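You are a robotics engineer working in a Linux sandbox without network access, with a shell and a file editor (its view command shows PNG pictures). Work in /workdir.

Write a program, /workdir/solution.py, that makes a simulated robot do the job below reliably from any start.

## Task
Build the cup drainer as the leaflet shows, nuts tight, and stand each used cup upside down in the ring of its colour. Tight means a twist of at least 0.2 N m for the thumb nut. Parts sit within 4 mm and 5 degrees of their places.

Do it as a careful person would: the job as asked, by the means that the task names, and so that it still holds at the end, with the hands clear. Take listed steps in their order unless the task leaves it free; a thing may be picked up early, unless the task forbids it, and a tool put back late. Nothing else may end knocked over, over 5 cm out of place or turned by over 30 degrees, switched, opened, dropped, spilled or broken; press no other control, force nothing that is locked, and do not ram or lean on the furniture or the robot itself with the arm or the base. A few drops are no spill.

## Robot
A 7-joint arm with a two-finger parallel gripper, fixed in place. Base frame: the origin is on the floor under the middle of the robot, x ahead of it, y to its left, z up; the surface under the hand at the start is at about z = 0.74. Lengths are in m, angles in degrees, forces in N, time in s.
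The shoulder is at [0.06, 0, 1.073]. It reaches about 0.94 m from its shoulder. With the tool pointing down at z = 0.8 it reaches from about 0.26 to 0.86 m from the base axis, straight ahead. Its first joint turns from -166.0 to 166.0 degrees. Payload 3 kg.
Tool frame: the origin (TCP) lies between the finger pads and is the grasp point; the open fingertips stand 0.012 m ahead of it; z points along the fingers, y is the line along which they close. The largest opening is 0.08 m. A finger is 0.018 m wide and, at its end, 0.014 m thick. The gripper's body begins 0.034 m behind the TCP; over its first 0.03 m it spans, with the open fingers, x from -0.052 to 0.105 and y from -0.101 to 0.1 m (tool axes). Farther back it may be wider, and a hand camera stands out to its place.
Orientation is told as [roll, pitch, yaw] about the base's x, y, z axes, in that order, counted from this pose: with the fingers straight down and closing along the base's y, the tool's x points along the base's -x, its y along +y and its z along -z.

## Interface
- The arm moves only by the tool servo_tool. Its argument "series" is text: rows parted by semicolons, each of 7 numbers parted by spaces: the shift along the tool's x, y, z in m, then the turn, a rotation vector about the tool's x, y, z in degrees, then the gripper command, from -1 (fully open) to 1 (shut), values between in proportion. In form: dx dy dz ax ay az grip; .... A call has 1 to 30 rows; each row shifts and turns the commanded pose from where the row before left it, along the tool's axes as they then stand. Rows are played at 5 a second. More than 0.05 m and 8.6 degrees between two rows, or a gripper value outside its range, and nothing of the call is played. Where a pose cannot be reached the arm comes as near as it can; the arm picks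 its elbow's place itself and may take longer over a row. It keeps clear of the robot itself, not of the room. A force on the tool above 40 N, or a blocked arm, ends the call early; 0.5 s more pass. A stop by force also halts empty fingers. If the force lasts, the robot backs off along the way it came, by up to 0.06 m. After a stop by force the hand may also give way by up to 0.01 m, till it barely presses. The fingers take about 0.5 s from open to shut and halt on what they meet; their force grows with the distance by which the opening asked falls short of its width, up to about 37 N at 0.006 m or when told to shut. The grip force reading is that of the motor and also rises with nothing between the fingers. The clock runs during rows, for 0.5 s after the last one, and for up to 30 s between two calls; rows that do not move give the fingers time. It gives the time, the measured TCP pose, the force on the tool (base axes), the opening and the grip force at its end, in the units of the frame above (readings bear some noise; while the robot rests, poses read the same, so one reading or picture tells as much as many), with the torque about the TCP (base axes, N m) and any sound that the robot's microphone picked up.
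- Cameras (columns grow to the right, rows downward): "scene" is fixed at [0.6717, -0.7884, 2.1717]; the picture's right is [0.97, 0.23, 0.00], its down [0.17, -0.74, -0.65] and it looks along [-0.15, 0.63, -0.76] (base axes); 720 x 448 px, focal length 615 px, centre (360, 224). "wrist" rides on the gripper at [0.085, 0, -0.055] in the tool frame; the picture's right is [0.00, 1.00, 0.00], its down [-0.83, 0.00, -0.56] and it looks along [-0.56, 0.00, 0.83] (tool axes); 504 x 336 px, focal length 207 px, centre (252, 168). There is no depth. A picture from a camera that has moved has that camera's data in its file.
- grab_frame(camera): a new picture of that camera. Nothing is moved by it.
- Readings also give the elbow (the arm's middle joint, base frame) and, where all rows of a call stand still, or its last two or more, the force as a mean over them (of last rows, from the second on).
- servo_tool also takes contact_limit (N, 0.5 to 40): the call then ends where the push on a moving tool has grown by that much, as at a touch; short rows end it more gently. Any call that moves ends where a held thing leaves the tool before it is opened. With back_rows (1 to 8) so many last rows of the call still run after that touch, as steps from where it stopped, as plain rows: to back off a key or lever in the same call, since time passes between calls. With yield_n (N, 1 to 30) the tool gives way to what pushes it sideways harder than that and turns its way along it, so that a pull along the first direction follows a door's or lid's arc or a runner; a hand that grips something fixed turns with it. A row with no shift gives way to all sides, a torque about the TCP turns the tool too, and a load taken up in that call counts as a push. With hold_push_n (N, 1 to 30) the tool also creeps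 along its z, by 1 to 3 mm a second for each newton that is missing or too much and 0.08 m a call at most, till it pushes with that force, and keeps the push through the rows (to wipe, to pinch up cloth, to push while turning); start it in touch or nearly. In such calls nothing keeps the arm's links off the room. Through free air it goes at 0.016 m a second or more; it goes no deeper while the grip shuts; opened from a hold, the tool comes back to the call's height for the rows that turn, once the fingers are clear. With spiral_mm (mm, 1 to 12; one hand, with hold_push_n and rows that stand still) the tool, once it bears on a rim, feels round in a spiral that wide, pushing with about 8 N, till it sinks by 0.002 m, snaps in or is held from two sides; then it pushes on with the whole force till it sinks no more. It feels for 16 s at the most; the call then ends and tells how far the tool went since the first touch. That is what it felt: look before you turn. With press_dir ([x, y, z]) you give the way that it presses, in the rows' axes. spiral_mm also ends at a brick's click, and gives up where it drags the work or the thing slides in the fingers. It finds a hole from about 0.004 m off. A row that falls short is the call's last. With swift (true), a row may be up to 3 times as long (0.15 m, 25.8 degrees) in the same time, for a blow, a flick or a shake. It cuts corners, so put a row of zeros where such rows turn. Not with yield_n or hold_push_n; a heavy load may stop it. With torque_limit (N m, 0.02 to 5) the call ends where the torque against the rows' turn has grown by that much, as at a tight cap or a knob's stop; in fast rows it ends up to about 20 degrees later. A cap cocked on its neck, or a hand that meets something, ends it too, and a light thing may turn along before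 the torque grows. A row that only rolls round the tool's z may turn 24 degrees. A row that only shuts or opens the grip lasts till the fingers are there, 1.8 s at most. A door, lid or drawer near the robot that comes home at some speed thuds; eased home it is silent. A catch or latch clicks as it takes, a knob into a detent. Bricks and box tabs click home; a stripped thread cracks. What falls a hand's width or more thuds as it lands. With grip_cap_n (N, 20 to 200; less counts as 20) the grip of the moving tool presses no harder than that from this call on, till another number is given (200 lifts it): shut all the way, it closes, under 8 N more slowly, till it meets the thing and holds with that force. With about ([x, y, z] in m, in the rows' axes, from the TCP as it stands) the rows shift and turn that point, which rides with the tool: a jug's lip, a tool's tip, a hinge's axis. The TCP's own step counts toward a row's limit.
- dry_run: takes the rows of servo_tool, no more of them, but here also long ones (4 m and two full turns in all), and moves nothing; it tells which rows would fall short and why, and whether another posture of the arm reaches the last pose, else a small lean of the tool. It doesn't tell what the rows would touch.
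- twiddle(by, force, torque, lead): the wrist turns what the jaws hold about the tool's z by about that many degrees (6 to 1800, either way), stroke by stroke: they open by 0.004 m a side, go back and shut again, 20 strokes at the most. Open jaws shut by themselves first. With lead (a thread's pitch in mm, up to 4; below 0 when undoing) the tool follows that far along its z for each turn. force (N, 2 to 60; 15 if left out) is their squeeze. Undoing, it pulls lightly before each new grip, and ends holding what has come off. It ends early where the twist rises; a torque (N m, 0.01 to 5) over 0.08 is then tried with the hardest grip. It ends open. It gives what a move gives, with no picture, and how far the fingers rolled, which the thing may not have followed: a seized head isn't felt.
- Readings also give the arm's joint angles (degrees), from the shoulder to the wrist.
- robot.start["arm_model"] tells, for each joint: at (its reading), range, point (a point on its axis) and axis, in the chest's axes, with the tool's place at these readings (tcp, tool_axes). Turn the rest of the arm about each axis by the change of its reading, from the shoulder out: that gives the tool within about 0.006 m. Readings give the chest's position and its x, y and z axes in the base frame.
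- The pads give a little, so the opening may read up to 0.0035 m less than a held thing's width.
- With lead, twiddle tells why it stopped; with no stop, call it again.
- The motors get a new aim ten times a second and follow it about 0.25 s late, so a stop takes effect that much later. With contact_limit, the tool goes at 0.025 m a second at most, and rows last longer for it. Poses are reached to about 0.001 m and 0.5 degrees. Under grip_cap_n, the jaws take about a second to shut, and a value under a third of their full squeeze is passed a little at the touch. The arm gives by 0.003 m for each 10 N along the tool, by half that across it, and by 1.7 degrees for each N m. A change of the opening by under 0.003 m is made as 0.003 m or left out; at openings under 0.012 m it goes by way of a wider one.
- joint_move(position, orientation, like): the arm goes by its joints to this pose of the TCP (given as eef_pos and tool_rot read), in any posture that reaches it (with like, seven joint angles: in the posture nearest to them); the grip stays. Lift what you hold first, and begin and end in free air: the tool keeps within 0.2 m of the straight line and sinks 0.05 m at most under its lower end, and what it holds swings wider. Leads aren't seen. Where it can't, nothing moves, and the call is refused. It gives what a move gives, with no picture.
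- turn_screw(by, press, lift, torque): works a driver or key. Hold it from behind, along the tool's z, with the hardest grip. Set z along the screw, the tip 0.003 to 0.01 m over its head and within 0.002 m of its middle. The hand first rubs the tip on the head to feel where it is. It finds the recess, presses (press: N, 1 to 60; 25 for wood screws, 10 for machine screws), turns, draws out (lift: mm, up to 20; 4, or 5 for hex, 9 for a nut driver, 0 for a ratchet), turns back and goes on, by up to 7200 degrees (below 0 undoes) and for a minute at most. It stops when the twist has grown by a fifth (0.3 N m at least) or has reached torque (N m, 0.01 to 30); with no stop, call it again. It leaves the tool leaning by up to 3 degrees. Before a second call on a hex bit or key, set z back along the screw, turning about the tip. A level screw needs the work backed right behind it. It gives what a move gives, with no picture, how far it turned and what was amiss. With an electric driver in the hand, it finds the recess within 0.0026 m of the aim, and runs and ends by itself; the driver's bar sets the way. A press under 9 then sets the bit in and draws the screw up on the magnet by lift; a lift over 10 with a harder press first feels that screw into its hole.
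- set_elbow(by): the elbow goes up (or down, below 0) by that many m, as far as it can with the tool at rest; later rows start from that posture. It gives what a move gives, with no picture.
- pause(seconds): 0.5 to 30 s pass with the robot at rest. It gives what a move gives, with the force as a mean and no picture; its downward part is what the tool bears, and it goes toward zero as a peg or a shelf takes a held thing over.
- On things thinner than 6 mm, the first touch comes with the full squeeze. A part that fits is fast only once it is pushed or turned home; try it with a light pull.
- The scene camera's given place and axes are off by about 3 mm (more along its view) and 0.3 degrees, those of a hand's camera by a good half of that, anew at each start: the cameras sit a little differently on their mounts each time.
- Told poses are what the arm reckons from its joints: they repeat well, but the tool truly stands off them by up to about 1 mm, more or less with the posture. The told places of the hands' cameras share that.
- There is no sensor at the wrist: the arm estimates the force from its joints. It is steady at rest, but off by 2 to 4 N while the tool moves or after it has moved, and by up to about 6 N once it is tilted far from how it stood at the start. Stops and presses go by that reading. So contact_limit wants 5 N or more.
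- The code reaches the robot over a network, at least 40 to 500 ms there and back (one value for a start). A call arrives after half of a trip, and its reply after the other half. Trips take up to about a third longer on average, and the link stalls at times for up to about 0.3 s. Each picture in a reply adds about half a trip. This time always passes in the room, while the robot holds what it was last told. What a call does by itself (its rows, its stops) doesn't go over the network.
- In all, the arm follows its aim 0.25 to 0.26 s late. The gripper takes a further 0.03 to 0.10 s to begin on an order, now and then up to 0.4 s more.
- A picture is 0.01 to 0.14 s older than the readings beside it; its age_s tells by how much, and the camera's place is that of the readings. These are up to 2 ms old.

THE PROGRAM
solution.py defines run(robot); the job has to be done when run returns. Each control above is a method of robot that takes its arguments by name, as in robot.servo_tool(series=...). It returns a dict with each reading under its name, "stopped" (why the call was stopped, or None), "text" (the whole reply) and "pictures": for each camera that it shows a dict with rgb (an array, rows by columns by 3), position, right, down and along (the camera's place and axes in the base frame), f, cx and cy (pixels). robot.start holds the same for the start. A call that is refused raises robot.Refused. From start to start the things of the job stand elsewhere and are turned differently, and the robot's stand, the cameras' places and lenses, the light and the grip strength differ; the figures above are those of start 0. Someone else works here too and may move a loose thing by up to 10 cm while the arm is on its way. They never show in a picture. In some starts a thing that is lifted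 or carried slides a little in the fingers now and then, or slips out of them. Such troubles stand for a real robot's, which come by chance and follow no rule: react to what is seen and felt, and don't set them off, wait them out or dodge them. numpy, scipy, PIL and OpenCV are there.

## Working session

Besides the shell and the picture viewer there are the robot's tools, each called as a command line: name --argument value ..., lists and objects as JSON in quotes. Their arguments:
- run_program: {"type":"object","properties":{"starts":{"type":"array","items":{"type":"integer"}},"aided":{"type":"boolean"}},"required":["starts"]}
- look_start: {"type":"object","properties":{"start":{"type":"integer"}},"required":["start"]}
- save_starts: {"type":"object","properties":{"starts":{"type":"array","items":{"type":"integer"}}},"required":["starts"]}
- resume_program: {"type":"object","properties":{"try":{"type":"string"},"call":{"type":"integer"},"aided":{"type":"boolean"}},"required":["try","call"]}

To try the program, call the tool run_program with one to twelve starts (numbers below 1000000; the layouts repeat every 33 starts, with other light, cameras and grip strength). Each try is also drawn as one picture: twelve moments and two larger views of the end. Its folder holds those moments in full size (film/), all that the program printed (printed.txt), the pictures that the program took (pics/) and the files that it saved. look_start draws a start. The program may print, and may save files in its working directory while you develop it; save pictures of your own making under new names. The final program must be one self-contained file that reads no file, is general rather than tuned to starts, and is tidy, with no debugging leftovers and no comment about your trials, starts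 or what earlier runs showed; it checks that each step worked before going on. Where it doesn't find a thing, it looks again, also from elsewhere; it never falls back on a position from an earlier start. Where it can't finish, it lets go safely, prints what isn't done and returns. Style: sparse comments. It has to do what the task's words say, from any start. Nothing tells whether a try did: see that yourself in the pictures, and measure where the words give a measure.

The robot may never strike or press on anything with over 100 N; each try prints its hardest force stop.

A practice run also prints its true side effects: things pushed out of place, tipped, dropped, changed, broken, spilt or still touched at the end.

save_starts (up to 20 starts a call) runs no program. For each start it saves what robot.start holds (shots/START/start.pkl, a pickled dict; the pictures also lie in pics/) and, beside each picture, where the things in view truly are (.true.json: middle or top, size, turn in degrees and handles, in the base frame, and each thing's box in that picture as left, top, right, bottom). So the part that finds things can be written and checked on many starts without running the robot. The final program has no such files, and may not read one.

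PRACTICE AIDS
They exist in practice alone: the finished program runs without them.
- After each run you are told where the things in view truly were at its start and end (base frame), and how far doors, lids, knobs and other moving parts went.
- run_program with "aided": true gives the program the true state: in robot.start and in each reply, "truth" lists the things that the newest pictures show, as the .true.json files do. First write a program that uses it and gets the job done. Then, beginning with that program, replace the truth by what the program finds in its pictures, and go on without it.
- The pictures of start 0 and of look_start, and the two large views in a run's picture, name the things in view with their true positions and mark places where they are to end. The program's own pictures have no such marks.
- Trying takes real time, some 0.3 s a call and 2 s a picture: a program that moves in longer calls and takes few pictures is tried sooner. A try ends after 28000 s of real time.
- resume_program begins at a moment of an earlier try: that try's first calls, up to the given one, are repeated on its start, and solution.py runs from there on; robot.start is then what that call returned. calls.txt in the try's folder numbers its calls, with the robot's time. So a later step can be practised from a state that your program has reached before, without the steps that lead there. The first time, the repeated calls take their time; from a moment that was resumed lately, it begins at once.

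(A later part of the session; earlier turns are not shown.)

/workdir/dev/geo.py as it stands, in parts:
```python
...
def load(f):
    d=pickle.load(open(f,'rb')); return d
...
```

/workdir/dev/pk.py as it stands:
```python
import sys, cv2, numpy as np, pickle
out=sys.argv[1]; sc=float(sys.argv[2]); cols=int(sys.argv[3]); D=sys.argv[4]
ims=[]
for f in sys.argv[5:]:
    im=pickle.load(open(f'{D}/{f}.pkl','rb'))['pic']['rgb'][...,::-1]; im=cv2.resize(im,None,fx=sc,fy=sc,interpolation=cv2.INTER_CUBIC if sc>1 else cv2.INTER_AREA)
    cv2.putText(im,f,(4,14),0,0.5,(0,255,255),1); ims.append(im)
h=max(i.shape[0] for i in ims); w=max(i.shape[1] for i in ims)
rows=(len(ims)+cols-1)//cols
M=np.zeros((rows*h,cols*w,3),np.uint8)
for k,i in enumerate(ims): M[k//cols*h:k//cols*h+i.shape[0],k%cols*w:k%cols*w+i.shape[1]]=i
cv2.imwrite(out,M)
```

View /workdir/view/a.png

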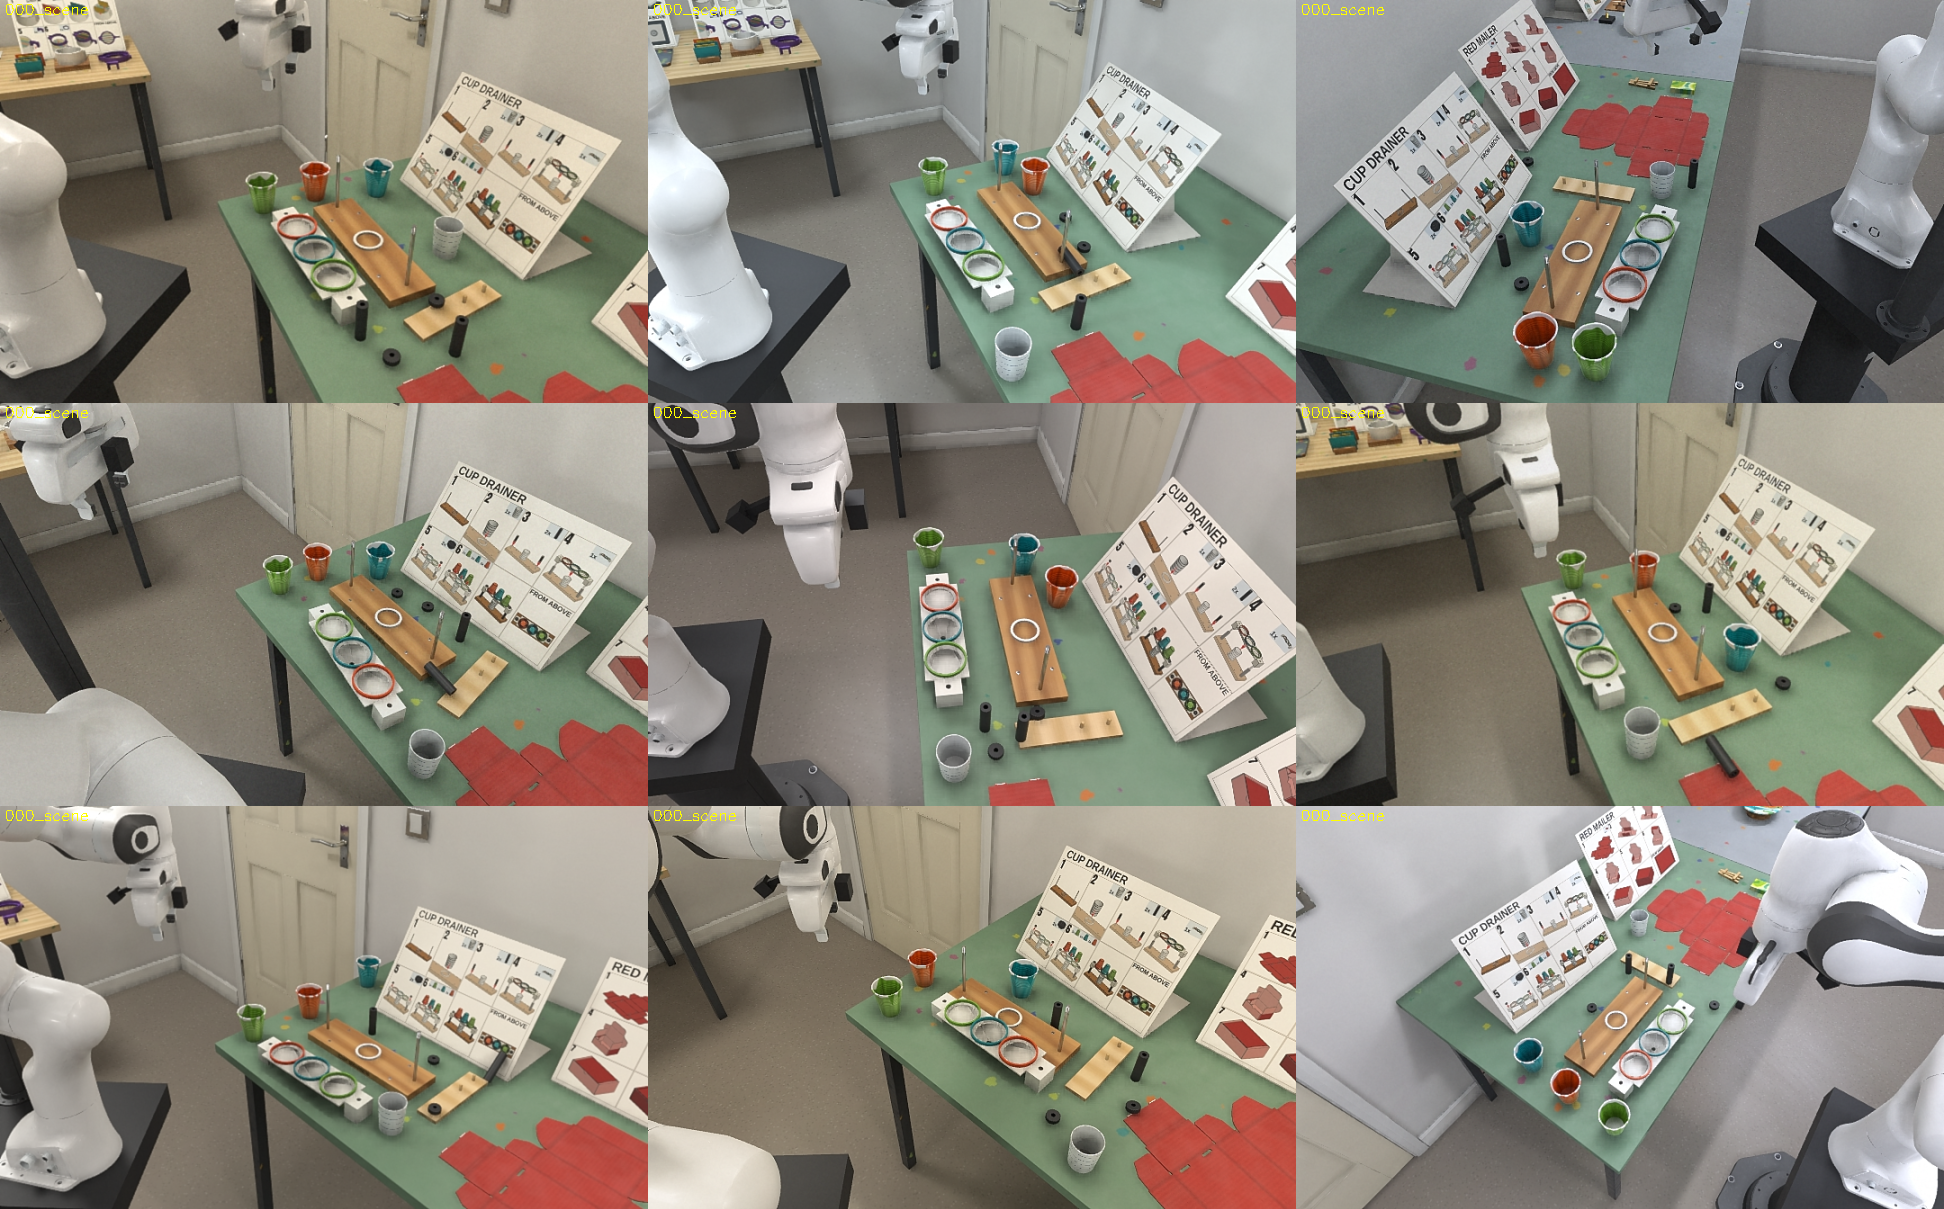

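```bash
cd /workdir; python dev/pk.py view/a.png 1.5 2 runs/005_start3 c0 c1 k0 n0 s0 h1; cat solution.py | tail -40; tail -12 runs/011_start3/calls.txt; ls runs/011_start3
```

```text
        rv=Rot.from_matrix(s.cR.T@R).as_rotvec()
        n=int(max(1,np.ceil(np.linalg.norm(p-s.cp)/step),np.ceil(np.degrees(np.linalg.norm(rv))/astep)))
        out=[];Rc=s.cR
        for i in range(n):
            out.append([*(Rc.T@(p-s.cp)/n),*np.degrees(rv/n),s.grip]); Rc=Rc@Rot.from_rotvec(rv/n).as_matrix()
        return out
    def go(s,p,R=None,step=0.04,astep=7.,quiet=False,still=0,**k):
        R=s.cR if R is None else R; p=np.array(p,float)
        d=s.play(s.rows(p,R,step,astep)+[[0,0,0,0,0,0,s.grip]]*still,**k)
        if d['stopped']:
            v=p-s.cp; s.cp=s.cp+v*np.clip((s.p-s.cp)@v/(v@v+1e-12),0,1)
        else: s.cp=p
        s.cR=R
        if not quiet: print('go',np.round(p,4),'err',np.round((s.p-p)*1000,1),np.round(Rot.from_matrix(s.R@R.T).as_rotvec(degrees=True),1),'F',d['contact_force'],d['ft_torque'],'w',d['grip_width'],'t',d['time_s'])
        return d
    def jm(s,p,R,like=None):
        d=super().jm(p,R,like); s.cp=np.array(p,float); s.cR=R; return d
    def sync(s): s.cp=s.p.copy(); s.cR=s.R.copy()
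    def exact(s,p,R,n=3,gain=1.):
        p=np.array(p,float); s.go(p,R,0.03,6,True,1); log=[]
        for i in range(n+1):
            e=p-s.p; w=Rot.from_matrix(R@s.R.T).as_rotvec()
            log.append((round(np.linalg.norm(e)*1000,1),round(np.degrees(np.linalg.norm(w)),2)))
            if i==n or np.linalg.norm(e)<0.0003 and np.linalg.norm(w)<0.002: break
            s.go(s.cp+e*gain,Rot.from_rotvec(w*gain).as_matrix()@s.cR,quiet=True,still=1)
        print('exact',np.round(p,4),[(float(a),float(b)) for a,b in log],'err',np.round((s.p-p)*1000,1),np.round(Rot.from_matrix(s.R@R.T).as_rotvec(degrees=True),1))
    def see(s,name,what):
        d=s.r.grab_frame(camera='wrist'); pickle.dump({'pic':dict(d['pictures']['wrist']),'p':s.p,'R':s.R,'truth':d.get('truth')},open(name+'.pkl','wb')); tr(d,what)
B=np.array([0.4812,0.3964,0]); A=np.radians(-45.06); U=np.array([np.cos(A),np.sin(A),0]); Z=np.array([0,0,1.]); N=np.cross(Z,U)
def brief(d): print(' | '.join(l for l in d['text'].split('\n') if not l.startswith(('chest','elbow','joint angles'))))
def run(robot):
    a=Arm2(robot); a.grip=-0.05
    r=B+U*0.142
    a.go(r+Z*0.9025,tool(45))
    d=a.take(robot.twiddle(by=1800,lead=1.25,torque=0.35)); brief(d); print(list(d)); a.see(f'c0','nut'); a.sync()
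    a.go(r+Z*0.905,tool(135)); a.go(r+Z*0.894,contact_limit=5); a.settle(); a.setgrip(1.); a.settle()
    for i in range(7):
        d=a.play([[0,0,0,0,0,1.,1]]+[[0,0,0,0,0,0,1]]*2); print(d['tool_rot'],d['ft_torque'],d['contact_force'],d['stopped'])
        if abs(d['ft_torque'][2])>0.6: break
    a.see('c1','nut'); a.width(0.04); a.settle(); a.sync(); a.go(r+Z*0.96); a.see('c2','nut')
177 345.7 s servo_tool
178 347.3 s servo_tool
179 348.6 s servo_tool
180 349.9 s servo_tool
181 351.1 s servo_tool
182 352.4 s servo_tool
183 353.7 s servo_tool
184 353.8 s grab_frame
185 355.7 s servo_tool
186 356.8 s servo_tool
187 357.9 s servo_tool
188 358.0 s grab_frame
c0.pkl
c1.pkl
c2.pkl
calls.txt
film
film.png
pics
printed.txt
solution.py
```

View /workdir/view/a.png

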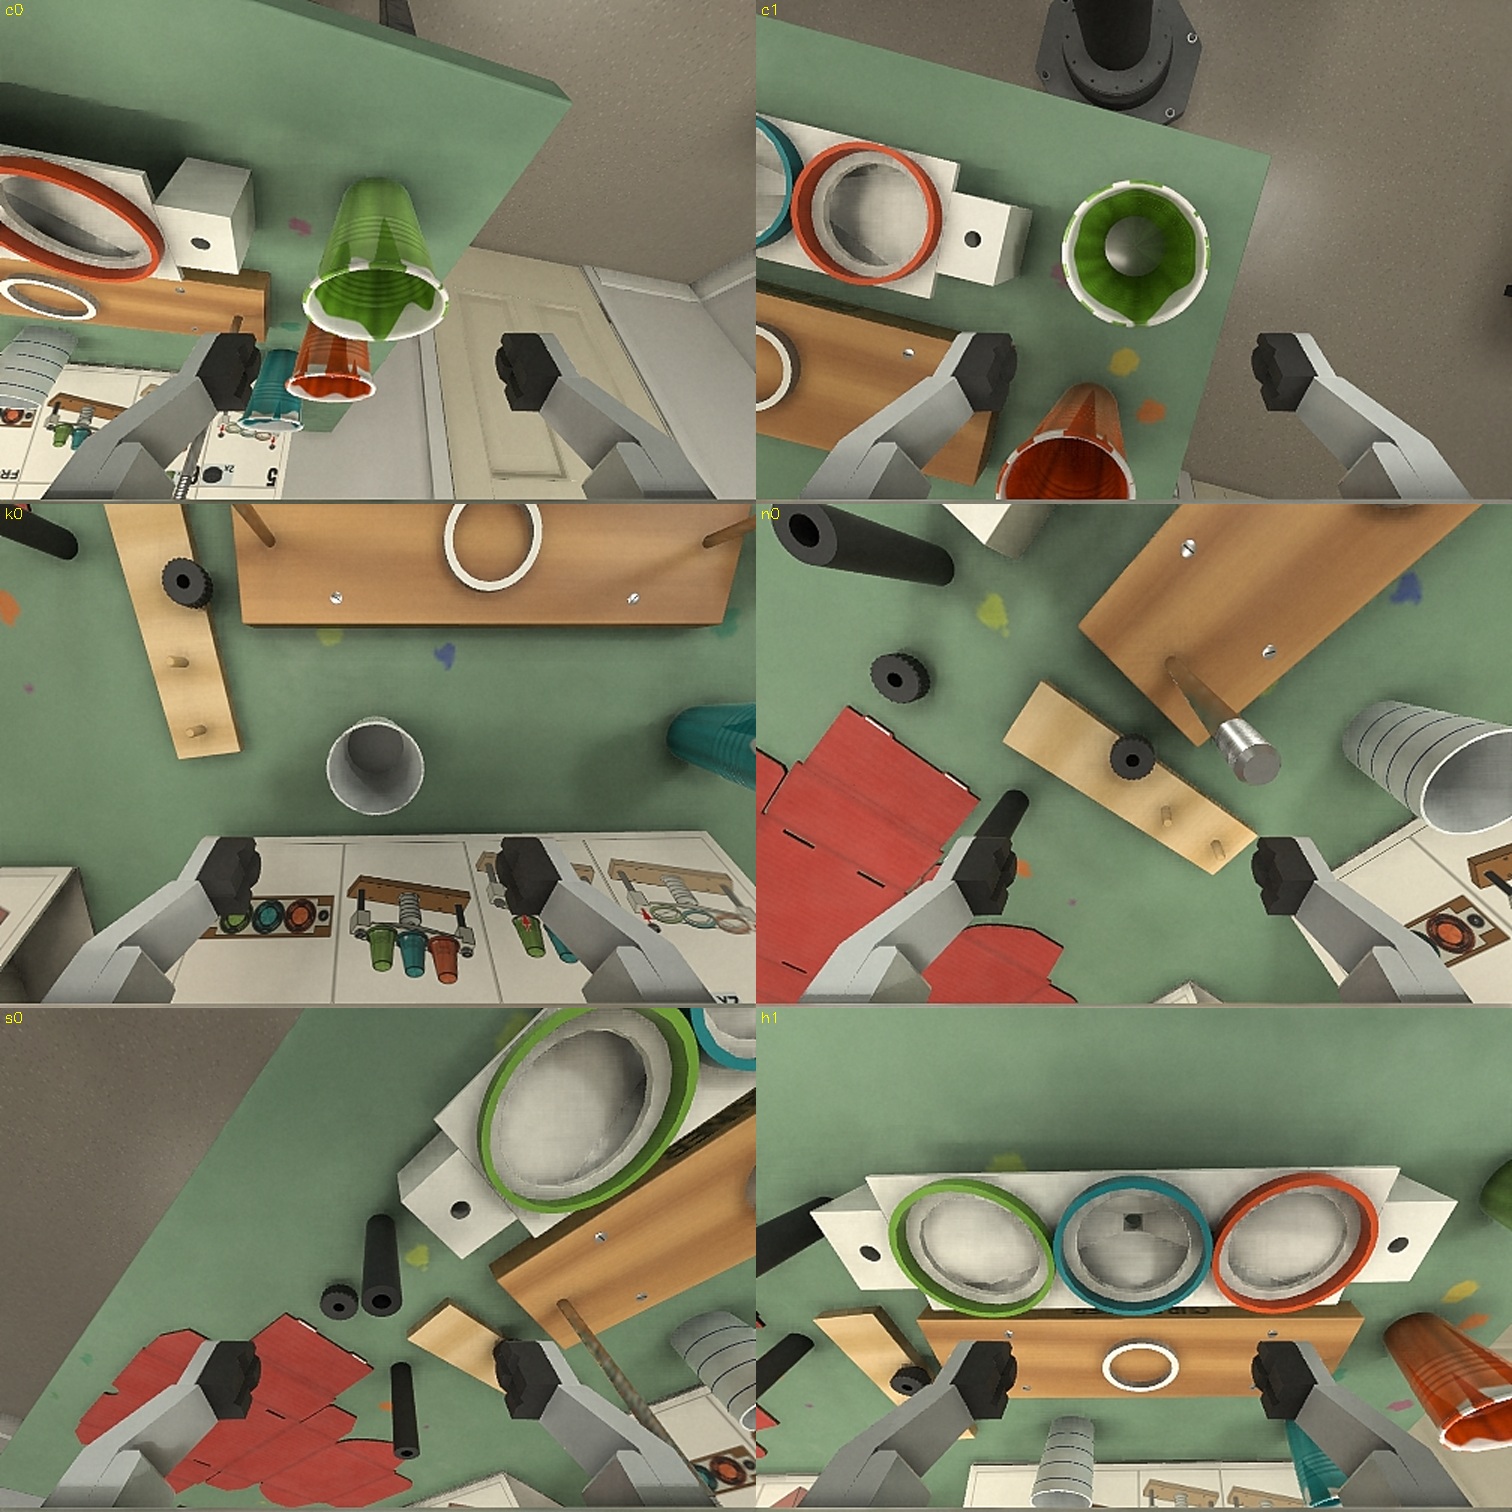

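```bash
cd /workdir; python - <<'E'
import pickle,numpy as np
for s in (0,3,18):
    d=pickle.load(open(f'shots/{s}/start.pkl','rb'))
    print(d['arm_model']); print(d['chest position'],d['chest axes'],d['eef_pos'],d['tool_rot'],d['joint angles'],d['elbow'])
for s in range(33):
    d=pickle.load(open(f'shots/{s}/start.pkl','rb'))
    w=d['pictures']['wrist']; c=d['pictures']['scene']
    print(s,d['chest position'],d['eef_pos'],d['tool_rot'],round(w['f'],1),w['cx'],w['cy'],round(c['f']),np.round(c['position'],2))
E
cat runs/011_start3/printed.txt | cut -c1-600; grep -h jm runs/00*/printed.txt | head -20
```

```text
{'at': [55.18, -16.43, 0.94, 125.0, 0.27, 71.43, 55.98], 'range': [[-164.0, 164.0], [-99.0, 99.0], [-164.0, 164.0], [6.0, 174.0], [-164.0, 164.0], [-33.0, 179.0], [-209.0, 119.0]], 'point': [[0.06, 0.0, 0.0], [0.06, 0.0, 0.0], [0.009, -0.0734, 0.3031], [0.053, -0.0076, 0.3264], [0.271, 0.3161, 0.2823], [0.271, 0.3161, 0.2823], [0.3202, 0.389, 0.1754]], 'axis': [[0.0, 0.0, 1.0], [-0.8209, 0.571, 0.0], [-0.1615, -0.2322, 0.9592], [-0.8298, 0.558, -0.0046], [0.5302, 0.7858, -0.3184], [-0.829, 0.5593, -0.0002], [0.0002, -0.0001, -1.0]], 'slides': [False, False, False, False, False, False, False], 'tcp': [0.3202, 0.389, 0.0753], 'tool_axes': [[-1.0, -0.0003, -0.0002], [-0.0003, 1.0, -0.0001], [0.0002, -0.0001, -1.0]]}
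[0.0001, -0.0, 1.073] [[1.0, 0.0, 0.0], [0.0, 1.0, 0.0], [0.0, 0.0, 1.0]] [0.3202, 0.3888, 1.1484] [0.0, 0.0, 0.0] [55.2, -16.4, 0.9, 125.0, 0.3, 71.4, 56.0] [0.0529, -0.0078, 1.3989]
{'at': [73.68, -18.88, -16.12, 134.22, -5.75, 64.04, 60.91], 'range': [[-164.0, 164.0], [-99.0, 99.0], [-164.0, 164.0], [6.0, 174.0], [-164.0, 164.0], [-33.0, 179.0], [-209.0, 119.0]], 'point': [[0.06, 0.0, 0.0], [0.06, 0.0, 0.0], [0.0313, -0.0981, 0.299], [0.0743, -0.0326, 0.3246], [0.2669, 0.2965, 0.2306], [0.2669, 0.2965, 0.2306], [0.3098, 0.3735, 0.1237]], 'axis': [[0.0, 0.0, 1.0], [-0.9597, 0.281, 0.0], [-0.0909, -0.3105, 0.9462], [-0.8482, 0.5221, 0.0898], [0.4374, 0.7858, -0.4372], [-0.8738, 0.4862, -0.0003], [0.0006, 0.0004, -1.0]], 'slides': [False, False, False, False, False, False, False], 'tcp': [0.3099, 0.3735, 0.0237], 'tool_axes': [[-1.0, 0.0, -0.0006], [0.0, 1.0, 0.0004], [0.0006, 0.0004, -1.0]]}
[-0.0001, -0.0001, 1.0731] [[1.0, 0.0, 0.0], [0.0, 1.0, 0.0], [0.0, 0.0, 1.0]] [0.3098, 0.3733, 1.0966] [0.0, 0.0, 0.0] [73.7, -18.9, -16.1, 134.2, -5.8, 64.0, 60.9] [0.0739, -0.033, 1.398]
{'at': [4.41, -39.71, -4.61, 156.2, -3.24, 63.48, 2.37], 'range': [[-164.0, 164.0], [-99.0, 99.0], [-164.0, 164.0], [6.0, 174.0], [-164.0, 164.0], [-33.0, 179.0], [-209.0, 119.0]], 'point': [[0.06, 0.0, 0.0], [0.06, 0.0, 0.0], [-0.1413, -0.0155, 0.2431], [-0.0777, -0.0173, 0.2956], [0.3025, -0.0065, 0.1977], [0.3025, -0.0065, 0.1977], [0.3904, -0.0029, 0.0906]], 'axis': [[0.0, 0.0, 1.0], [-0.0769, 0.997, 0.0], [-0.637, -0.0491, 0.7693], [-0.0151, 0.9986, 0.0513], [0.8938, 0.0364, -0.447], [-0.0404, 0.9992, 0.0008], [-0.0005, 0.0008, -1.0]], 'slides': [False, False, False, False, False, False, False], 'tcp': [0.3903, -0.0028, -0.0094], 'tool_axes': [[-1.0, 0.0011, 0.0005], [0.0011, 1.0, 0.0008], [-0.0005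, 0.0008, -1.0]]}
[0.0, 0.0001, 1.0731] [[1.0, -0.0002, 0.0], [0.0002, 1.0, 0.0], [0.0, 0.0, 1.0]] [0.3905, -0.0029, 1.0635] [0.0, 0.0, -0.1] [4.4, -39.7, -4.6, 156.2, -3.2, 63.5, 2.4] [-0.0781, -0.017, 1.3691]
0 [0.0001, -0.0, 1.073] [0.3202, 0.3888, 1.1484] [0.0, 0.0, 0.0] 207.0 252.0 168.0 615 [ 0.67 -0.79  2.17]
1 [-0.0001, -0.0001, 1.0729] [0.401, 0.0884, 1.0761] [0.0, 0.0, 0.0] 207.0 252.0 168.0 590 [-0.31  0.49  1.58]
2 [-0.0002, 0.0, 1.0731] [0.1891, 0.3531, 1.1238] [0.0, 0.0, 0.0] 207.0 252.0 168.0 576 [ 0.73 -0.39  1.38]
3 [-0.0001, -0.0001, 1.0731] [0.3098, 0.3733, 1.0966] [0.0, 0.0, 0.0] 207.0 252.0 168.0 535 [ 0.66 -0.38  1.36]
4 [0.0002, -0.0, 1.0731] [0.2503, 0.4898, 1.0549] [-0.1, 0.1, 0.0] 207.0 252.0 168.0 524 [ 0.66 -0.36  1.42]
5 [-0.0, 0.0001, 1.0731] [0.058, 0.4113, 1.1073] [-0.1, 0.0, 0.1] 207.0 252.0 168.0 606 [ 0.42 -0.25  1.54]
6 [-0.0001, -0.0, 1.073] [0.1503, 0.3655, 1.0849] [0.0, 0.0, 0.1] 207.0 252.0 168.0 567 [-0.24  0.9   1.43]
7 [-0.0, -0.0, 1.0729] [0.2262, 0.4695, 1.1076] [0.0, 0.0, 0.0] 207.0 252.0 168.0 549 [ 0.71 -0.43  1.46]
8 [0.0001, -0.0, 1.073] [0.3241, 0.3613, 1.1244] [0.0, 0.0, 0.0] 207.0 252.0 168.0 557 [ 0.21 -0.34  1.43]
9 [0.0001, 0.0001, 1.073] [0.2396, 0.4862, 1.0722] [0.0, 0.0, 0.0] 207.0 252.0 168.0 548 [ 0.51 -0.3   1.56]
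10 [-0.0, -0.0, 1.0729] [0.3265, 0.359, 1.1274] [0.0, 0.1, -0.1] 207.0 252.0 168.0 572 [-0.41  0.9   1.5 ]
11 [-0.0001, 0.0001, 1.0732] [0.4701, 0.1234, 1.0537] [0.0, -0.1, 0.0] 207.0 252.0 168.0 507 [ 0.9  -0.28  1.47]
12 [-0.0002, -0.0001, 1.0728] [0.5225, 0.0374, 1.0724] [-0.3, 0.2, 0.4] 207.0 252.0 168.0 546 [-0.3   0.63  1.4 ]
13 [-0.0001, -0.0, 1.0727] [0.0888, 0.5115, 1.1512] [0.0, -0.1, 0.2] 207.0 252.0 168.0 539 [ 0.7  -0.39  1.39]
14 [-0.0001, -0.0, 1.073] [-0.1661, 0.3752, 1.1557] [0.0, -0.1, 0.2] 207.0 252.0 168.0 521 [ 0.27 -0.18  1.5 ]
15 [-0.0, -0.0, 1.0731] [0.4692, 0.254, 1.1148] [0.0, 0.0, 0.0] 207.0 252.0 168.0 553 [-0.31  1.    1.39]
16 [0.0, 0.0001, 1.073] [0.4076, -0.043, 1.1369] [0.0, 0.0, 0.1] 207.0 252.0 168.0 549 [ 0.52 -0.55  1.57]
17 [0.0001, -0.0, 1.073] [0.138, 0.453, 1.1453] [0.0, 0.0, 0.0] 207.0 252.0 168.0 564 [0.08 1.03 1.52]
18 [0.0, 0.0001, 1.0731] [0.3905, -0.0029, 1.0635] [0.0, 0.0, -0.1] 207.0 252.0 168.0 570 [0.7  0.14 1.69]
19 [0.0001, 0.0, 1.0729] [0.3007, 0.4723, 1.1147] [0.0, 0.0, 0.0] 207.0 252.0 168.0 615 [ 1.01 -0.5   1.57]
20 [-0.0001, 0.0, 1.0731] [0.402, 0.0842, 1.0649] [0.0, 0.0, 0.0] 207.0 252.0 168.0 502 [-0.15  0.62  1.56]
21 [-0.0, 0.0001, 1.073] [0.3141, 0.4296, 1.1248] [0.0, 0.0, 0.0] 207.0 252.0 168.0 591 [0.92 0.41 1.5 ]
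22 [0.0003, -0.0001, 1.0729] [0.4688, -0.0155, 1.0602] [0.0, 0.0, 0.0] 207.0 252.0 168.0 530 [ 0.34 -0.68  1.43]
23 [-0.0002, -0.0, 1.0732] [0.147, 0.3706, 1.0673] [0.0, -0.1, -0.1] 207.0 252.0 168.0 597 [-0.42  0.85  1.38]
24 [-0.0002, 0.0002, 1.0729] [0.4855, -0.034, 1.0932] [0.0, 0.0, 0.0] 207.0 252.0 168.0 549 [0.41 0.61 1.55]
25 [-0.0001, 0.0001, 1.0731] [0.4929, -0.1414, 1.0865] [0.0, 0.0, 0.0] 207.0 252.0 168.0 569 [0.35 0.69 1.54]
26 [0.0, -0.0, 1.0731] [0.1753, 0.3333, 1.0792] [-0.1, 0.0, 0.1] 207.0 252.0 168.0 615 [ 0.57 -0.76  1.55]
27 [-0.0002, -0.0001, 1.0729] [0.3645, 0.3205, 1.0983] [0.0, 0.0, 0.1] 207.0 252.0 168.0 520 [-0.36  0.77  1.59]
28 [0.0001, 0.0001, 1.073] [0.1317, 0.5106, 1.0493] [0.0, 0.0, 0.0] 207.0 252.0 168.0 522 [ 0.37 -0.23  1.52]
29 [0.0002, 0.0001, 1.073] [0.1611, 0.4493, 1.1011] [0.0, 0.0, 0.0] 207.0 252.0 168.0 615 [ 0.85 -0.62  1.7 ]
30 [-0.0001, 0.0002, 1.0731] [0.2626, 0.3444, 1.1553] [0.0, 0.0, 0.0] 207.0 252.0 168.0 615 [ 0.52 -0.27  1.59]
31 [0.0002, -0.0, 1.073] [0.4159, 0.0209, 1.1377] [0.0, 0.1, 0.0] 207.0 252.0 168.0 438 [0.35 0.52 1.67]
32 [-0.0001, -0.0001, 1.073] [0.3996, 0.0588, 1.1124] [0.0, 0.1, -0.1] 207.0 252.0 168.0 547 [-0.25  0.76  1.56]
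go [0.5815 0.2959 0.9025] err [-0.6  0.1 -0.3] [ 0.1 -0.4 -0.2] F [1.9, -0.4, 3.2] [0.04, 0.32, 0.1] w 0.042 t 272.3
time_s: 337.8 | eef_pos: [0.5819, 0.2957, 0.8989] | tool_rot: [-0.3, 0.5, -106.6] | contact_force: [1.4, 1.7, 1.1] | mean force: [1.34, 0.99, 1.19] | ft_torque: [-0.07, 0.27, 0.05] | grip_width: 0.0414 | gripper_force: 0.0 | fingers rolled: 1050.0 | strokes: 7
['stopped', 'text', 'time_s', 'eef_pos', 'tool_rot', 'contact_force', 'mean force', 'ft_torque', 'grip_width', 'gripper_force', 'joint angles', 'elbow', 'chest position', 'chest axes', 'fingers rolled', 'strokes', 'truth', 'pictures']
   T thumb nut [0.639, 0.274, 0.757] yaw 152.0 tilt 0 [0.75, 0.765]
   T thumb nut [0.581, 0.296, 0.884] yaw -90.0 tilt 0 [0.877, 0.892]
go [0.5815 0.2959 0.905 ] err [ 0.7  0.3 -4.2] [ 0.2 -0.3 92.7] F [-0.9, 1.8, 0.6] [-0.17, 0.04, 0.06] w 0.0414 t 339.9
STOP stopped in row 1: the force on the tool changed by as much as was asked; the commanded pose now lies on the row's line, as far along as the tool got
go [0.5815 0.2959 0.894 ] err [ 0.9 -0.1  4. ] [ 0.3 -0.2 92.7] F [-0.2, 1.9, 1.1] [-0.14, 0.09, -0.06] w 0.0414 t 341.1
  settle [0.5825 0.2958 0.8981] [-0.2, 0.2, -132.3] [-0.1, 2.0, 0.8] [-0.14, 0.07, -0.07] 0.0414 0.1
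grip 1.0 0.0273 42.4 [1.2, 3.9, 1.1]
  settle [0.582  0.2963 0.8981] [-0.3, 0.3, -132.2] [-2.9, 4.8, 2.3] [0.04, 0.25, -0.11] 0.0273 43.4
[-0.3, 0.2, -132.2] [-0.34, -0.02, 0.02] [-3.9, 5.4, 1.5] None
[-0.7, 0.7, -132.4] [-0.28, -0.12, -0.04] [0.4, 9.7, 1.9] None
[-0.8, 0.8, -132.4] [0.22, 0.22, 0.01] [3.8, 8.7, 2.7] None
[-0.8, 0.8, -132.5] [-0.06, 0.06, -0.14] [-1.1, 10.3, 3.0] None
[-0.8, 0.8, -132.5] [-0.09, 0.14, -0.1] [3.5, 9.4, 2.5] None
[-0.8, 0.7, -132.5] [-0.26, 0.14, 0.0] [4.4, 9.7, 2.6] None
[-0.8, 0.9, -132.5] [-0.05, 0.26, -0.03] [4.5, 11.0, 2.6] None
   T thumb nut [0.639, 0.274, 0.757] yaw 152.0 tilt 0 [0.75, 0.765]
   T thumb nut [0.581, 0.296, 0.884] yaw -90.0 tilt 0 [0.877, 0.892]
grip 0.0 0.0402 0.1 [0.5, 1.1, 3.0]
  settle [0.5815 0.2962 0.8976] [-0.8, 0.9, -132.5] [0.6, 1.2, 3.0] [-0.09, 0.07, -0.06] 0.0402 0.0
go [0.5815 0.2959 0.96  ] err [-0.3 -2.3  0.1] [-0.5  0.  -0. ] F [1.1, 1.6, -0.2] [-0.23, 0.33, -0.04] w 0.0402 t 357.9
   T thumb nut [0.639, 0.274, 0.757] yaw 152.0 tilt 0 [0.75, 0.765]
   T thumb nut [0.581, 0.296, 0.884] yaw -90.0 tilt 0 [0.877, 0.892]
jm [0.632  0.4425 0.95  ] err [ 0.1  0.1 -0.2] 0.24 t 2.5 q [ 44.2  38.3  -8.5  81.1   6.2  61.  -10.4] None
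jm [0.3683 0.3334 0.98  ] err [ 0.2 -0.9 -0.1] 0.27 t 86.3 q [ 46.6  -8.6   0.5 143.2   0.4  45.3 -88.9] None
jm [0.3683 0.3334 0.98  ] err [ 0.2 -0.6  0. ] 0.35 t 84.9 q [ 46.4  -8.6   0.8 143.2   0.6  45.4   1. ] None
```

```bash
mkdir -p /workdir/src; cd /workdir; cat > src/a_head.py <<'E'
"""Builds the cup drainer of the leaflet and stands the used cups upside down in its rings."""
from dataclasses import dataclass, replace

import cv2
import numpy as np
from scipy.ndimage import map_coordinates
from scipy.optimize import least_squares
from scipy.spatial.transform import Rotation

X, Y, UP = np.eye(3)
FINGERS_DOWN = np.diag([-1.0, 1.0, -1.0])
CAMERA_AT = np.array([0.085, 0.0, -0.055])
CAMERA_LOOK = np.array([-0.562, 0.0, 0.827])
TABLE = 0.740


class Trouble(Exception):
    """A step went wrong; it may work when tried again."""


def norm(v):
    return np.linalg.norm(v, axis=-1)


def unit(v):
    return v / (norm(v)[..., None] + 1e-12)


def dot(a, b):
    return np.sum(a * b, axis=-1)


def turn(axis, degrees):
    return Rotation.from_rotvec(unit(axis) * np.radians(degrees)[..., None]).as_matrix()


def angle(a, b):
    return np.degrees(np.arccos(np.clip(dot(unit(a), unit(b)), -1, 1)))


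def heading(degrees):
    a = np.radians(degrees)
    return np.stack([np.cos(a), np.sin(a), 0 * a], -1)


def bearing(v):
    return np.degrees(np.arctan2(v[..., 1], v[..., 0]))


def tool(yaw, tilt=0.0):
    """Tool axes; the camera points against the yaw, and a positive tilt lowers it."""
    return turn(UP, yaw) @ turn(Y, -tilt) @ FINGERS_DOWN


def grid(*values):
    return [g.ravel() for g in np.meshgrid(*values, indexing="ij")]
E
cat > src/b_arm.py <<'E'


# ---------------------------------------------------------------- the arm

class Chain:
    """Forward and inverse kinematics for batches of postures."""

    def __init__(self, start):
        model = start["arm_model"]
        chest, axes = np.array(start["chest position"]), np.array(start["chest axes"])
        self.at = np.array(model["at"])
        self.points = chest + np.array(model["point"]) @ axes
        self.axes = unit(np.array(model["axis"]) @ axes)
        self.tcp = chest + np.array(model["tcp"]) @ axes
        self.tool = (np.array(model["tool_axes"]) @ axes).T
        self.low, self.high = (np.array(model["range"]) + [7, -7]).T
        self.low[3] = max(self.low[3], 40)

    def forward(self, q):
        R, t = np.tile(np.eye(3), (len(q), 1, 1)), np.zeros((len(q), 3))
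        points, axes = [], []
        for point, axis, change in zip(self.points, self.axes, (q - self.at).T):
            points.append(R @ point + t)
            axes.append(R @ axis)
            R = R @ turn(axis, change)
            t = points[-1] - R @ point
        return R @ self.tcp + t, R @ self.tool, np.stack(points, 1), np.stack(axes, 1)

    def first_guess(self, p, R):
        wrist = p - 0.2 * R[:, :, 2] - self.points[0]
        q = np.tile([0.0, 15, 0, 105, 0, 60, 0], (len(p), 1))
        q[:, 0] = bearing(wrist)
        twist = Rotation.from_matrix(self.forward(q)[1].transpose(0, 2, 1) @ R).as_quat()
        middle = (self.low[6] + self.high[6]) / 2
        q[:, 6] = (2 * np.degrees(np.arctan2(twist[:, 2], twist[:, 3])) - middle + 180) % 360 - 180 + middle
        return q

    def solve(self, p, R, seed=None):
        """Postures for the poses, and which of them get there."""
        q = np.clip(self.first_guess(p, R) if seed is None else seed, self.low, self.high)
        for step in range(40):
            at, axes_now, points, axes = self.forward(q)
            twist = Rotation.from_matrix(R @ axes_now.transpose(0, 2, 1)).as_rotvec()
            error = np.hstack([p - at, 0.25 * twist])
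            if step > 8 and norm(error).max() < 1e-4:
                break
            J = np.concatenate([np.cross(axes, at[:, None] - points), 0.25 * axes], 2)
            J = J * np.where((q <= self.low) | (q >= self.high), 0.3, 1.0)[..., None]
            pull = np.radians(-q) * [0, 0, 0.15, 0, 0.03, 0, 0] * (seed is None and step < 25)
            rest = error - np.einsum("nj,njk->nk", pull, J)
            weights = np.linalg.solve(J.transpose(0, 2, 1) @ J + 3e-4 * np.eye(6), rest[..., None])
            change = np.degrees((J @ weights)[..., 0] + pull)
            q = np.clip(q + change * np.minimum(1, 25 / (np.abs(change).max(1, keepdims=True) + 1e-9)),
                        self.low, self.high)
        return q, norm(error) < 1e-3


class Arm:
    """The robot's controls, with the commanded pose kept track of."""

    def __init__(self, robot):
        self.robot = robot
        self.chain = Chain(robot.start)
        self.read(robot.start)
        self.aim, self.aim_R = self.p, self.R
        self.grip = -1.0

    def read(self, reply):
        self.reply = reply
        self.p = np.array(reply["eef_pos"])
        self.R = Rotation.from_euler("xyz", reply["tool_rot"], degrees=True).as_matrix() @ FINGERS_DOWN
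        self.q = np.array(reply["joint angles"])
        self.width = reply["grip_width"]
        self.force = np.array(reply.get("mean force", reply["contact_force"]))
        self.torque = np.array(reply["ft_torque"])
        return reply.get("stopped")

    def play(self, rows, **options):
        for i in range(0, len(rows), 30):
            series = "; ".join(" ".join(f"{v:.5f}" for v in (*row, self.grip)) for row in rows[i:i + 30])
            stopped = self.read(self.robot.servo_tool(series=series, **options))
            if stopped:
                return stopped
        return None

    def line(self, p, R=None, step=0.025, **options):
        """Moves straight to a pose; returns why it was stopped, if it was."""
        R = self.aim_R if R is None else R
        shift = p - self.aim
        twist = Rotation.from_matrix(self.aim_R.T @ R).as_rotvec(degrees=True)
        n = int(max(1, np.ceil(norm(shift) / step), np.ceil(norm(twist) / 7)))
        rows = [[*(shift / n @ self.aim_R @ turn(twist, norm(twist) * i / n)), *twist / n] for i in range(n)]
        stopped = self.play(rows, **options)
        if not stopped:
            self.aim, self.aim_R = p, R
        elif "row's line" in stopped and norm(twist) < 1:
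            self.aim = self.aim + shift * np.clip(dot(self.p - self.aim, shift) / (dot(shift, shift) + 1e-12), 0, 1)
        else:
            self.aim, self.aim_R = self.p, self.R
        return stopped

    def swing(self, p, R, q):
        """Goes by the joints to a pose, in the given posture."""
        rpy = Rotation.from_matrix(R @ FINGERS_DOWN).as_euler("xyz", degrees=True)
        stopped = self.read(self.robot.joint_move(position=p.tolist(), orientation=rpy.tolist(), like=q.tolist()))
        self.aim, self.aim_R = (self.p, self.R) if stopped else (p, R)
        return stopped

    def jaws(self, width, **options):
        self.grip = float(np.clip(1 - width / 0.04, -1, 1))
        return self.play([[0] * 6], **options)

    def wait(self, rows=2):
        return self.play([[0] * 6] * rows)
E
cat > dev/build.py <<'E'
import sys
open('/workdir/solution.py','w').write(''.join(open(f if '/' in f else f'/workdir/src/{f}.py').read() for f in sys.argv[1:]))
E
cat > dev/xlib.py <<'E'

import pickle, time
np.set_printoptions(precision=4,suppress=True,linewidth=200)
def see(a,name,what='',cam='wrist'):
    d=a.robot.grab_frame(camera=cam); pickle.dump({'pic':dict(d['pictures'][cam]),'p':a.p,'R':a.R,'truth':d.get('truth')},open(name+'.pkl','wb'))
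    out=None
    for t in d.get('truth') or []:
        if what in t['name']: print('   T',name,t['name'],t['centre'],t['size'],'yaw',t['yaw'],'tilt',t['tilt'],t['foot_top_z']); out=t
    return out
def st(a,m='',s=None): print(m,'p',a.p,'err',((a.p-a.aim)*1000).round(1),Rotation.from_matrix(a.R@a.aim_R.T).as_rotvec(degrees=True).round(1),'F',a.force,a.torque,'w',a.width,a.reply['gripper_force'],'q',a.q,'t',a.reply['time_s'],s or '')
def jm(a,p,R):
    q,ok=a.chain.solve(p[None],R[None]); s=a.swing(p,R,q[0]); st(a,f'jm {ok[0]} {q[0].round(0)}',s)
def go(a,p,R=None,**k):
    s=a.line(p,R,**k); st(a,'go',s); return s
B=np.array([0.4812,0.3964,0]); U=heading(-45.06); N=np.cross(UP,U)
E
cat > dev/x1.py <<'E'
def run(robot):
    a=Arm(robot); a.grip=0.
    r=B+U*0.142
    go(a,r+UP*1.02)
    jm(a,r+UP*0.98,tool(135)); a.jaws(0.042)
    go(a,r+UP*0.91); go(a,r+UP*0.8935,contact_limit=6); a.jaws(0); a.wait(); st(a,'shut'); see(a,'n0','nut')
    for i in range(8):
        a.play([[0,0,0,0,0,1.]]+[[0]*6]*2); st(a,str(a.reply['tool_rot']))
        if abs(a.torque[2])>0.5: break
    see(a,'n1','nut'); a.jaws(0.042); a.aim,a.aim_R=a.p,a.R; go(a,r+UP*1.0); a.jaws(0.08)
    # green cup, stage 1: camera low at the pick
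    c=np.array([0.214,0.458,0.74])
    R=tool(65,42); p=c+UP*0.062-R[:,2]*0.008
    jm(a,np.array([0.3,0.35,1.05]),tool(65))
    jm(a,p-R[:,2]*0.1,R); see(a,'g0','green')
    go(a,p,contact_limit=8); see(a,'g1','green'); a.jaws(0,grip_cap_n=20); a.wait(); st(a,'shut'); see(a,'g2','green')
    go(a,p+UP*0.15); see(a,'g3','green'); see(a,'g3s','green','scene')
    s=B-N*0.17+U*0.0
    R2=tool(-45,-39)
    jm(a,s+UP*0.95,R2); see(a,'g4','green');see(a,'g4s','green','scene')
    go(a,s+UP*0.80); go(a,s+UP*0.76,step=0.005,contact_limit=5); see(a,'g5','green'); a.jaws(0.08); a.wait(); see(a,'g6','green')
    go(a,a.aim-R2[:,2]*0.1); see(a,'g7','green'); robot.pause(seconds=5); see(a,'g8','green'); see(a,'g8s','green','scene')
E
python dev/build.py a_head b_arm dev/xlib.py dev/x1.py; python - <<'E'
import pickle,time
exec(open('/workdir/solution.py').read())
d=pickle.load(open('/workdir/shots/3/start.pkl','rb')); c=Chain(d)
yaw,tilt,r=grid(np.arange(0,360,30.),[-55.,-40,0,40],[0.45,0.6,0.8])
p=heading(45+0*r)*r[:,None]+UP*0.8; R=tool(yaw+45,tilt); t=time.time(); q,ok=c.solve(p,R); print(time.time()-t)
print(ok.reshape(12,4,3).transpose(2,1,0).astype(int))
print(q.reshape(12,4,3,7)[:,1,0].round(0))
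E
```

```text
0.03074359893798828
[[[1 1 1 1 1 1 0 0 1 1 1 1]
  [1 1 1 1 1 1 0 0 1 1 1 1]
  [1 1 1 1 1 1 1 1 1 1 1 1]
  [0 1 1 1 1 1 1 1 1 1 1 1]]

 [[1 1 1 1 1 1 0 0 1 1 1 1]
  [1 1 1 1 1 1 0 0 1 1 1 1]
  [1 1 1 1 1 1 1 1 1 1 1 1]
  [0 1 1 1 1 1 1 1 1 1 1 1]]

 [[0 0 0 0 1 1 0 1 1 1 0 0]
  [0 0 0 1 1 1 1 1 1 1 0 0]
  [1 1 1 1 1 1 1 1 1 1 1 1]
  [1 1 1 1 0 0 0 0 0 1 1 1]]]
[[  49.   28.    0.  124.    3.   68.    3.]
 [  57.   27.   -1.  126.  -13.   66.  -10.]
 [  64.   24.   -3.  133.  -30.   58.  -20.]
 [  67.   19.   -5.  142.  -53.   48.  -26.]
 [  64.   16.   -5.  148.  -85.   37.  -26.]
 [  56.   14.   -2.  151. -125.   29.  -19.]
 [  75.   27.  -19.  167.    1.  -26. -165.]
 [  10.   31.   22.  164.  -26.  -26. -202.]
 [  41.   15.    4.  150.  100.   34.   24.]
 [  35.   18.    5.  145.   65.   43.   27.]
 [  36.   22.    4.  136.   38.   54.   23.]
 [  42.   26.    2.  128.   19.   64.   14.]]
```

resume_program --try "011_start3" --call 188 --aided true

```text
start 3: the program crashed; ended at 389 s after 22 calls; force stops 0; side effects: none; picture: runs/012_start3/film.png
truly, at the start (base frame, m): catch beaker middle [0.632, 0.442, 0.775], turned -157.0 degrees; drain hopper middle [0.397, 0.304, 0.765], turned -44.0 degrees; spacer tube middle [0.532, 0.165, 0.777], turned -55.0 degrees; spacer tube middle [0.684, 0.186, 0.777], turned 48.0 degrees; used orange cup middle [0.308, 0.548, 0.78], turned -140.0 degrees; used teal cup middle [0.442, 0.617, 0.78], turned -94.0 degrees; used green cup middle [0.214, 0.458, 0.78], turned 122.0 degrees; thumb nut middle [0.639, 0.274, 0.757], turned 152.0 degrees; thumb nut middle [0.591, 0.135, 0.747], turned -44.0 degrees
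truly, at the end (base frame, m): catch beaker middle [0.48, 0.396, 0.795], turned -157.0 degrees; drain hopper middle [0.48, 0.397, 0.86], turned -45.0 degrees; spacer tube middle [0.581, 0.296, 0.797], turned -11.0 degrees; spacer tube middle [0.38, 0.496, 0.797], turned 90.0 degrees; used orange cup middle [0.308, 0.548, 0.78], turned -140.0 degrees; used teal cup middle [0.442, 0.617, 0.78], turned -94.0 degrees; used green cup middle [0.214, 0.458, 0.78], turned 122.0 degrees; thumb nut middle [0.639, 0.274, 0.757], turned 152.0 degrees; thumb nut middle [0.581, 0.296, 0.884], turned -92.0 degrees
truly, parts that move: red mailer left inner wall turns from 90 (shut) to 0 (open) degrees: 0 at the start, 0 to 0 on the way, 0 at the end; red mailer left wall top turns from 90 (shut) to 0 (open) degrees: 0 at the start, 0 to 0 on the way, 0 at the end; red mailer left back ear turns from 90 (shut) to 0 (open) degrees: 0 at the start, 0 to 0 on the way, 0 at the end; red mailer left outer wall turns from 90 (shut) to 0 (open) degrees: -0 at the start, -0 to -0 on the way, -0 at the end; red mailer left lid wing turns from 90 (shut) to 0 (open) degrees: 0 at the start, 0 to 0 on the way, 0 at the end
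7 0.69 1.01] [0.22 0.05 0.18] w 0.0273 43.0 q [  29.3   22.2    0.3  116.4   -0.2   41.5 -101.7] t 376.6 
[0.0, 0.0, 130.3] p [0.5812 0.2959 0.8936] err [-0.3  0.   0.1] [ 0.   0.  -4.7] F [1.42 1.09 1.55] [-0.28  0.54  0.1 ] w 0.0273 42.9 q [  29.4   22.2    0.2  116.5   -0.1   41.3 -100.6] t 377.9 
[-0.1, 0.0, 129.4] p [0.5812 0.2959 0.8936] err [-0.3  0.   0.1] [ 0.1 -0.1 -5.6] F [1.36 1.24 1.66] [-0.16  0.36  0.18] w 0.0273 43.1 q [ 29.5  22.2   0.1 116.5   0.   41.2 -99.8] t 379.2 
[-0.1, 0.0, 128.2] p [0.5812 0.296  0.8936] err [-0.3  0.1  0.1] [ 0.1 -0.1 -6.8] F [1.33 0.9  1.97] [-0.13  0.38  0.02] w 0.0273 43.2 q [ 29.7  22.2  -0.1 116.5   0.1  41.2 -98.7] t 380.5 
[-0.2, 0.0, 127.3] p [0.5812 0.296  0.8936] err [-0.3  0.1  0.1] [ 0.1 -0.2 -7.7] F [1.42 0.98 1.51] [-0.2   0.49 -0.04] w 0.0273 42.8 q [ 29.8  22.1  -0.2 116.6   0.1  41.1 -97.9] t 381.8 
   T n1 thumb nut [0.639, 0.274, 0.757] [0.027, 0.027, 0.015] yaw 152.0 tilt 0 [0.75, 0.765]
   T n1 thumb nut [0.581, 0.296, 0.884] [0.027, 0.027, 0.015] yaw -92.0 tilt 0 [0.877, 0.892]
go p [0.5819 0.2959 0.9997] err [ 0.4  0.  -0.3] [-0.1  0.1 -0. ] F [1.4 1.9 1.4] [-0.13  0.17 -0.02] w 0.0423 0.0 q [ 29.   12.9   0.6 112.6  -0.2  54.3 -97.5] t 384.9 
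jm True [ 56. -20.   0. 143.   0.  57.  -9.] p [0.2996 0.3502 1.0497] err [-0.4  0.2 -0.3] [0.  0.  0.1] F [1.  0.8 0.9] [ 0.    0.17 -0.08] w 0.0801 0.1 q [ 53.3 -19.9   2.2 143.1   0.9  56.8 -10.2] t 388.9 
Traceback (most recent call last):
  File "solution.py", line 200, in run
    jm(a,p-R[:,2]*0.1,R); see(a,'g0','green')
    ~~^^^^^^^^^^^^^^^^^^
  File "solution.py", line 182, in jm
    q,ok=a.chain.solve(p[None],R[None]); s=a.swing(p,R,q[0]); st(a,f'jm {ok[0]} {q[0].round(0)}',s)
                                           ~~~~~~~^^^^^^^^^^
  File "solution.py", line 161, in swing
    stopped = self.read(self.robot.joint_move(position=p.tolist(), orientation=rpy.tolist(), like=q.tolist()))
                        ~~~~~~~~~~~~~~~~~~~~~^^^^^^^^^^^^^^^^^^^^^^^^^^^^^^^^^^^^^^^^^^^^^^^^^^^^^^^^^^^^^^^^
Refused: it found no way there; nothing moved
```

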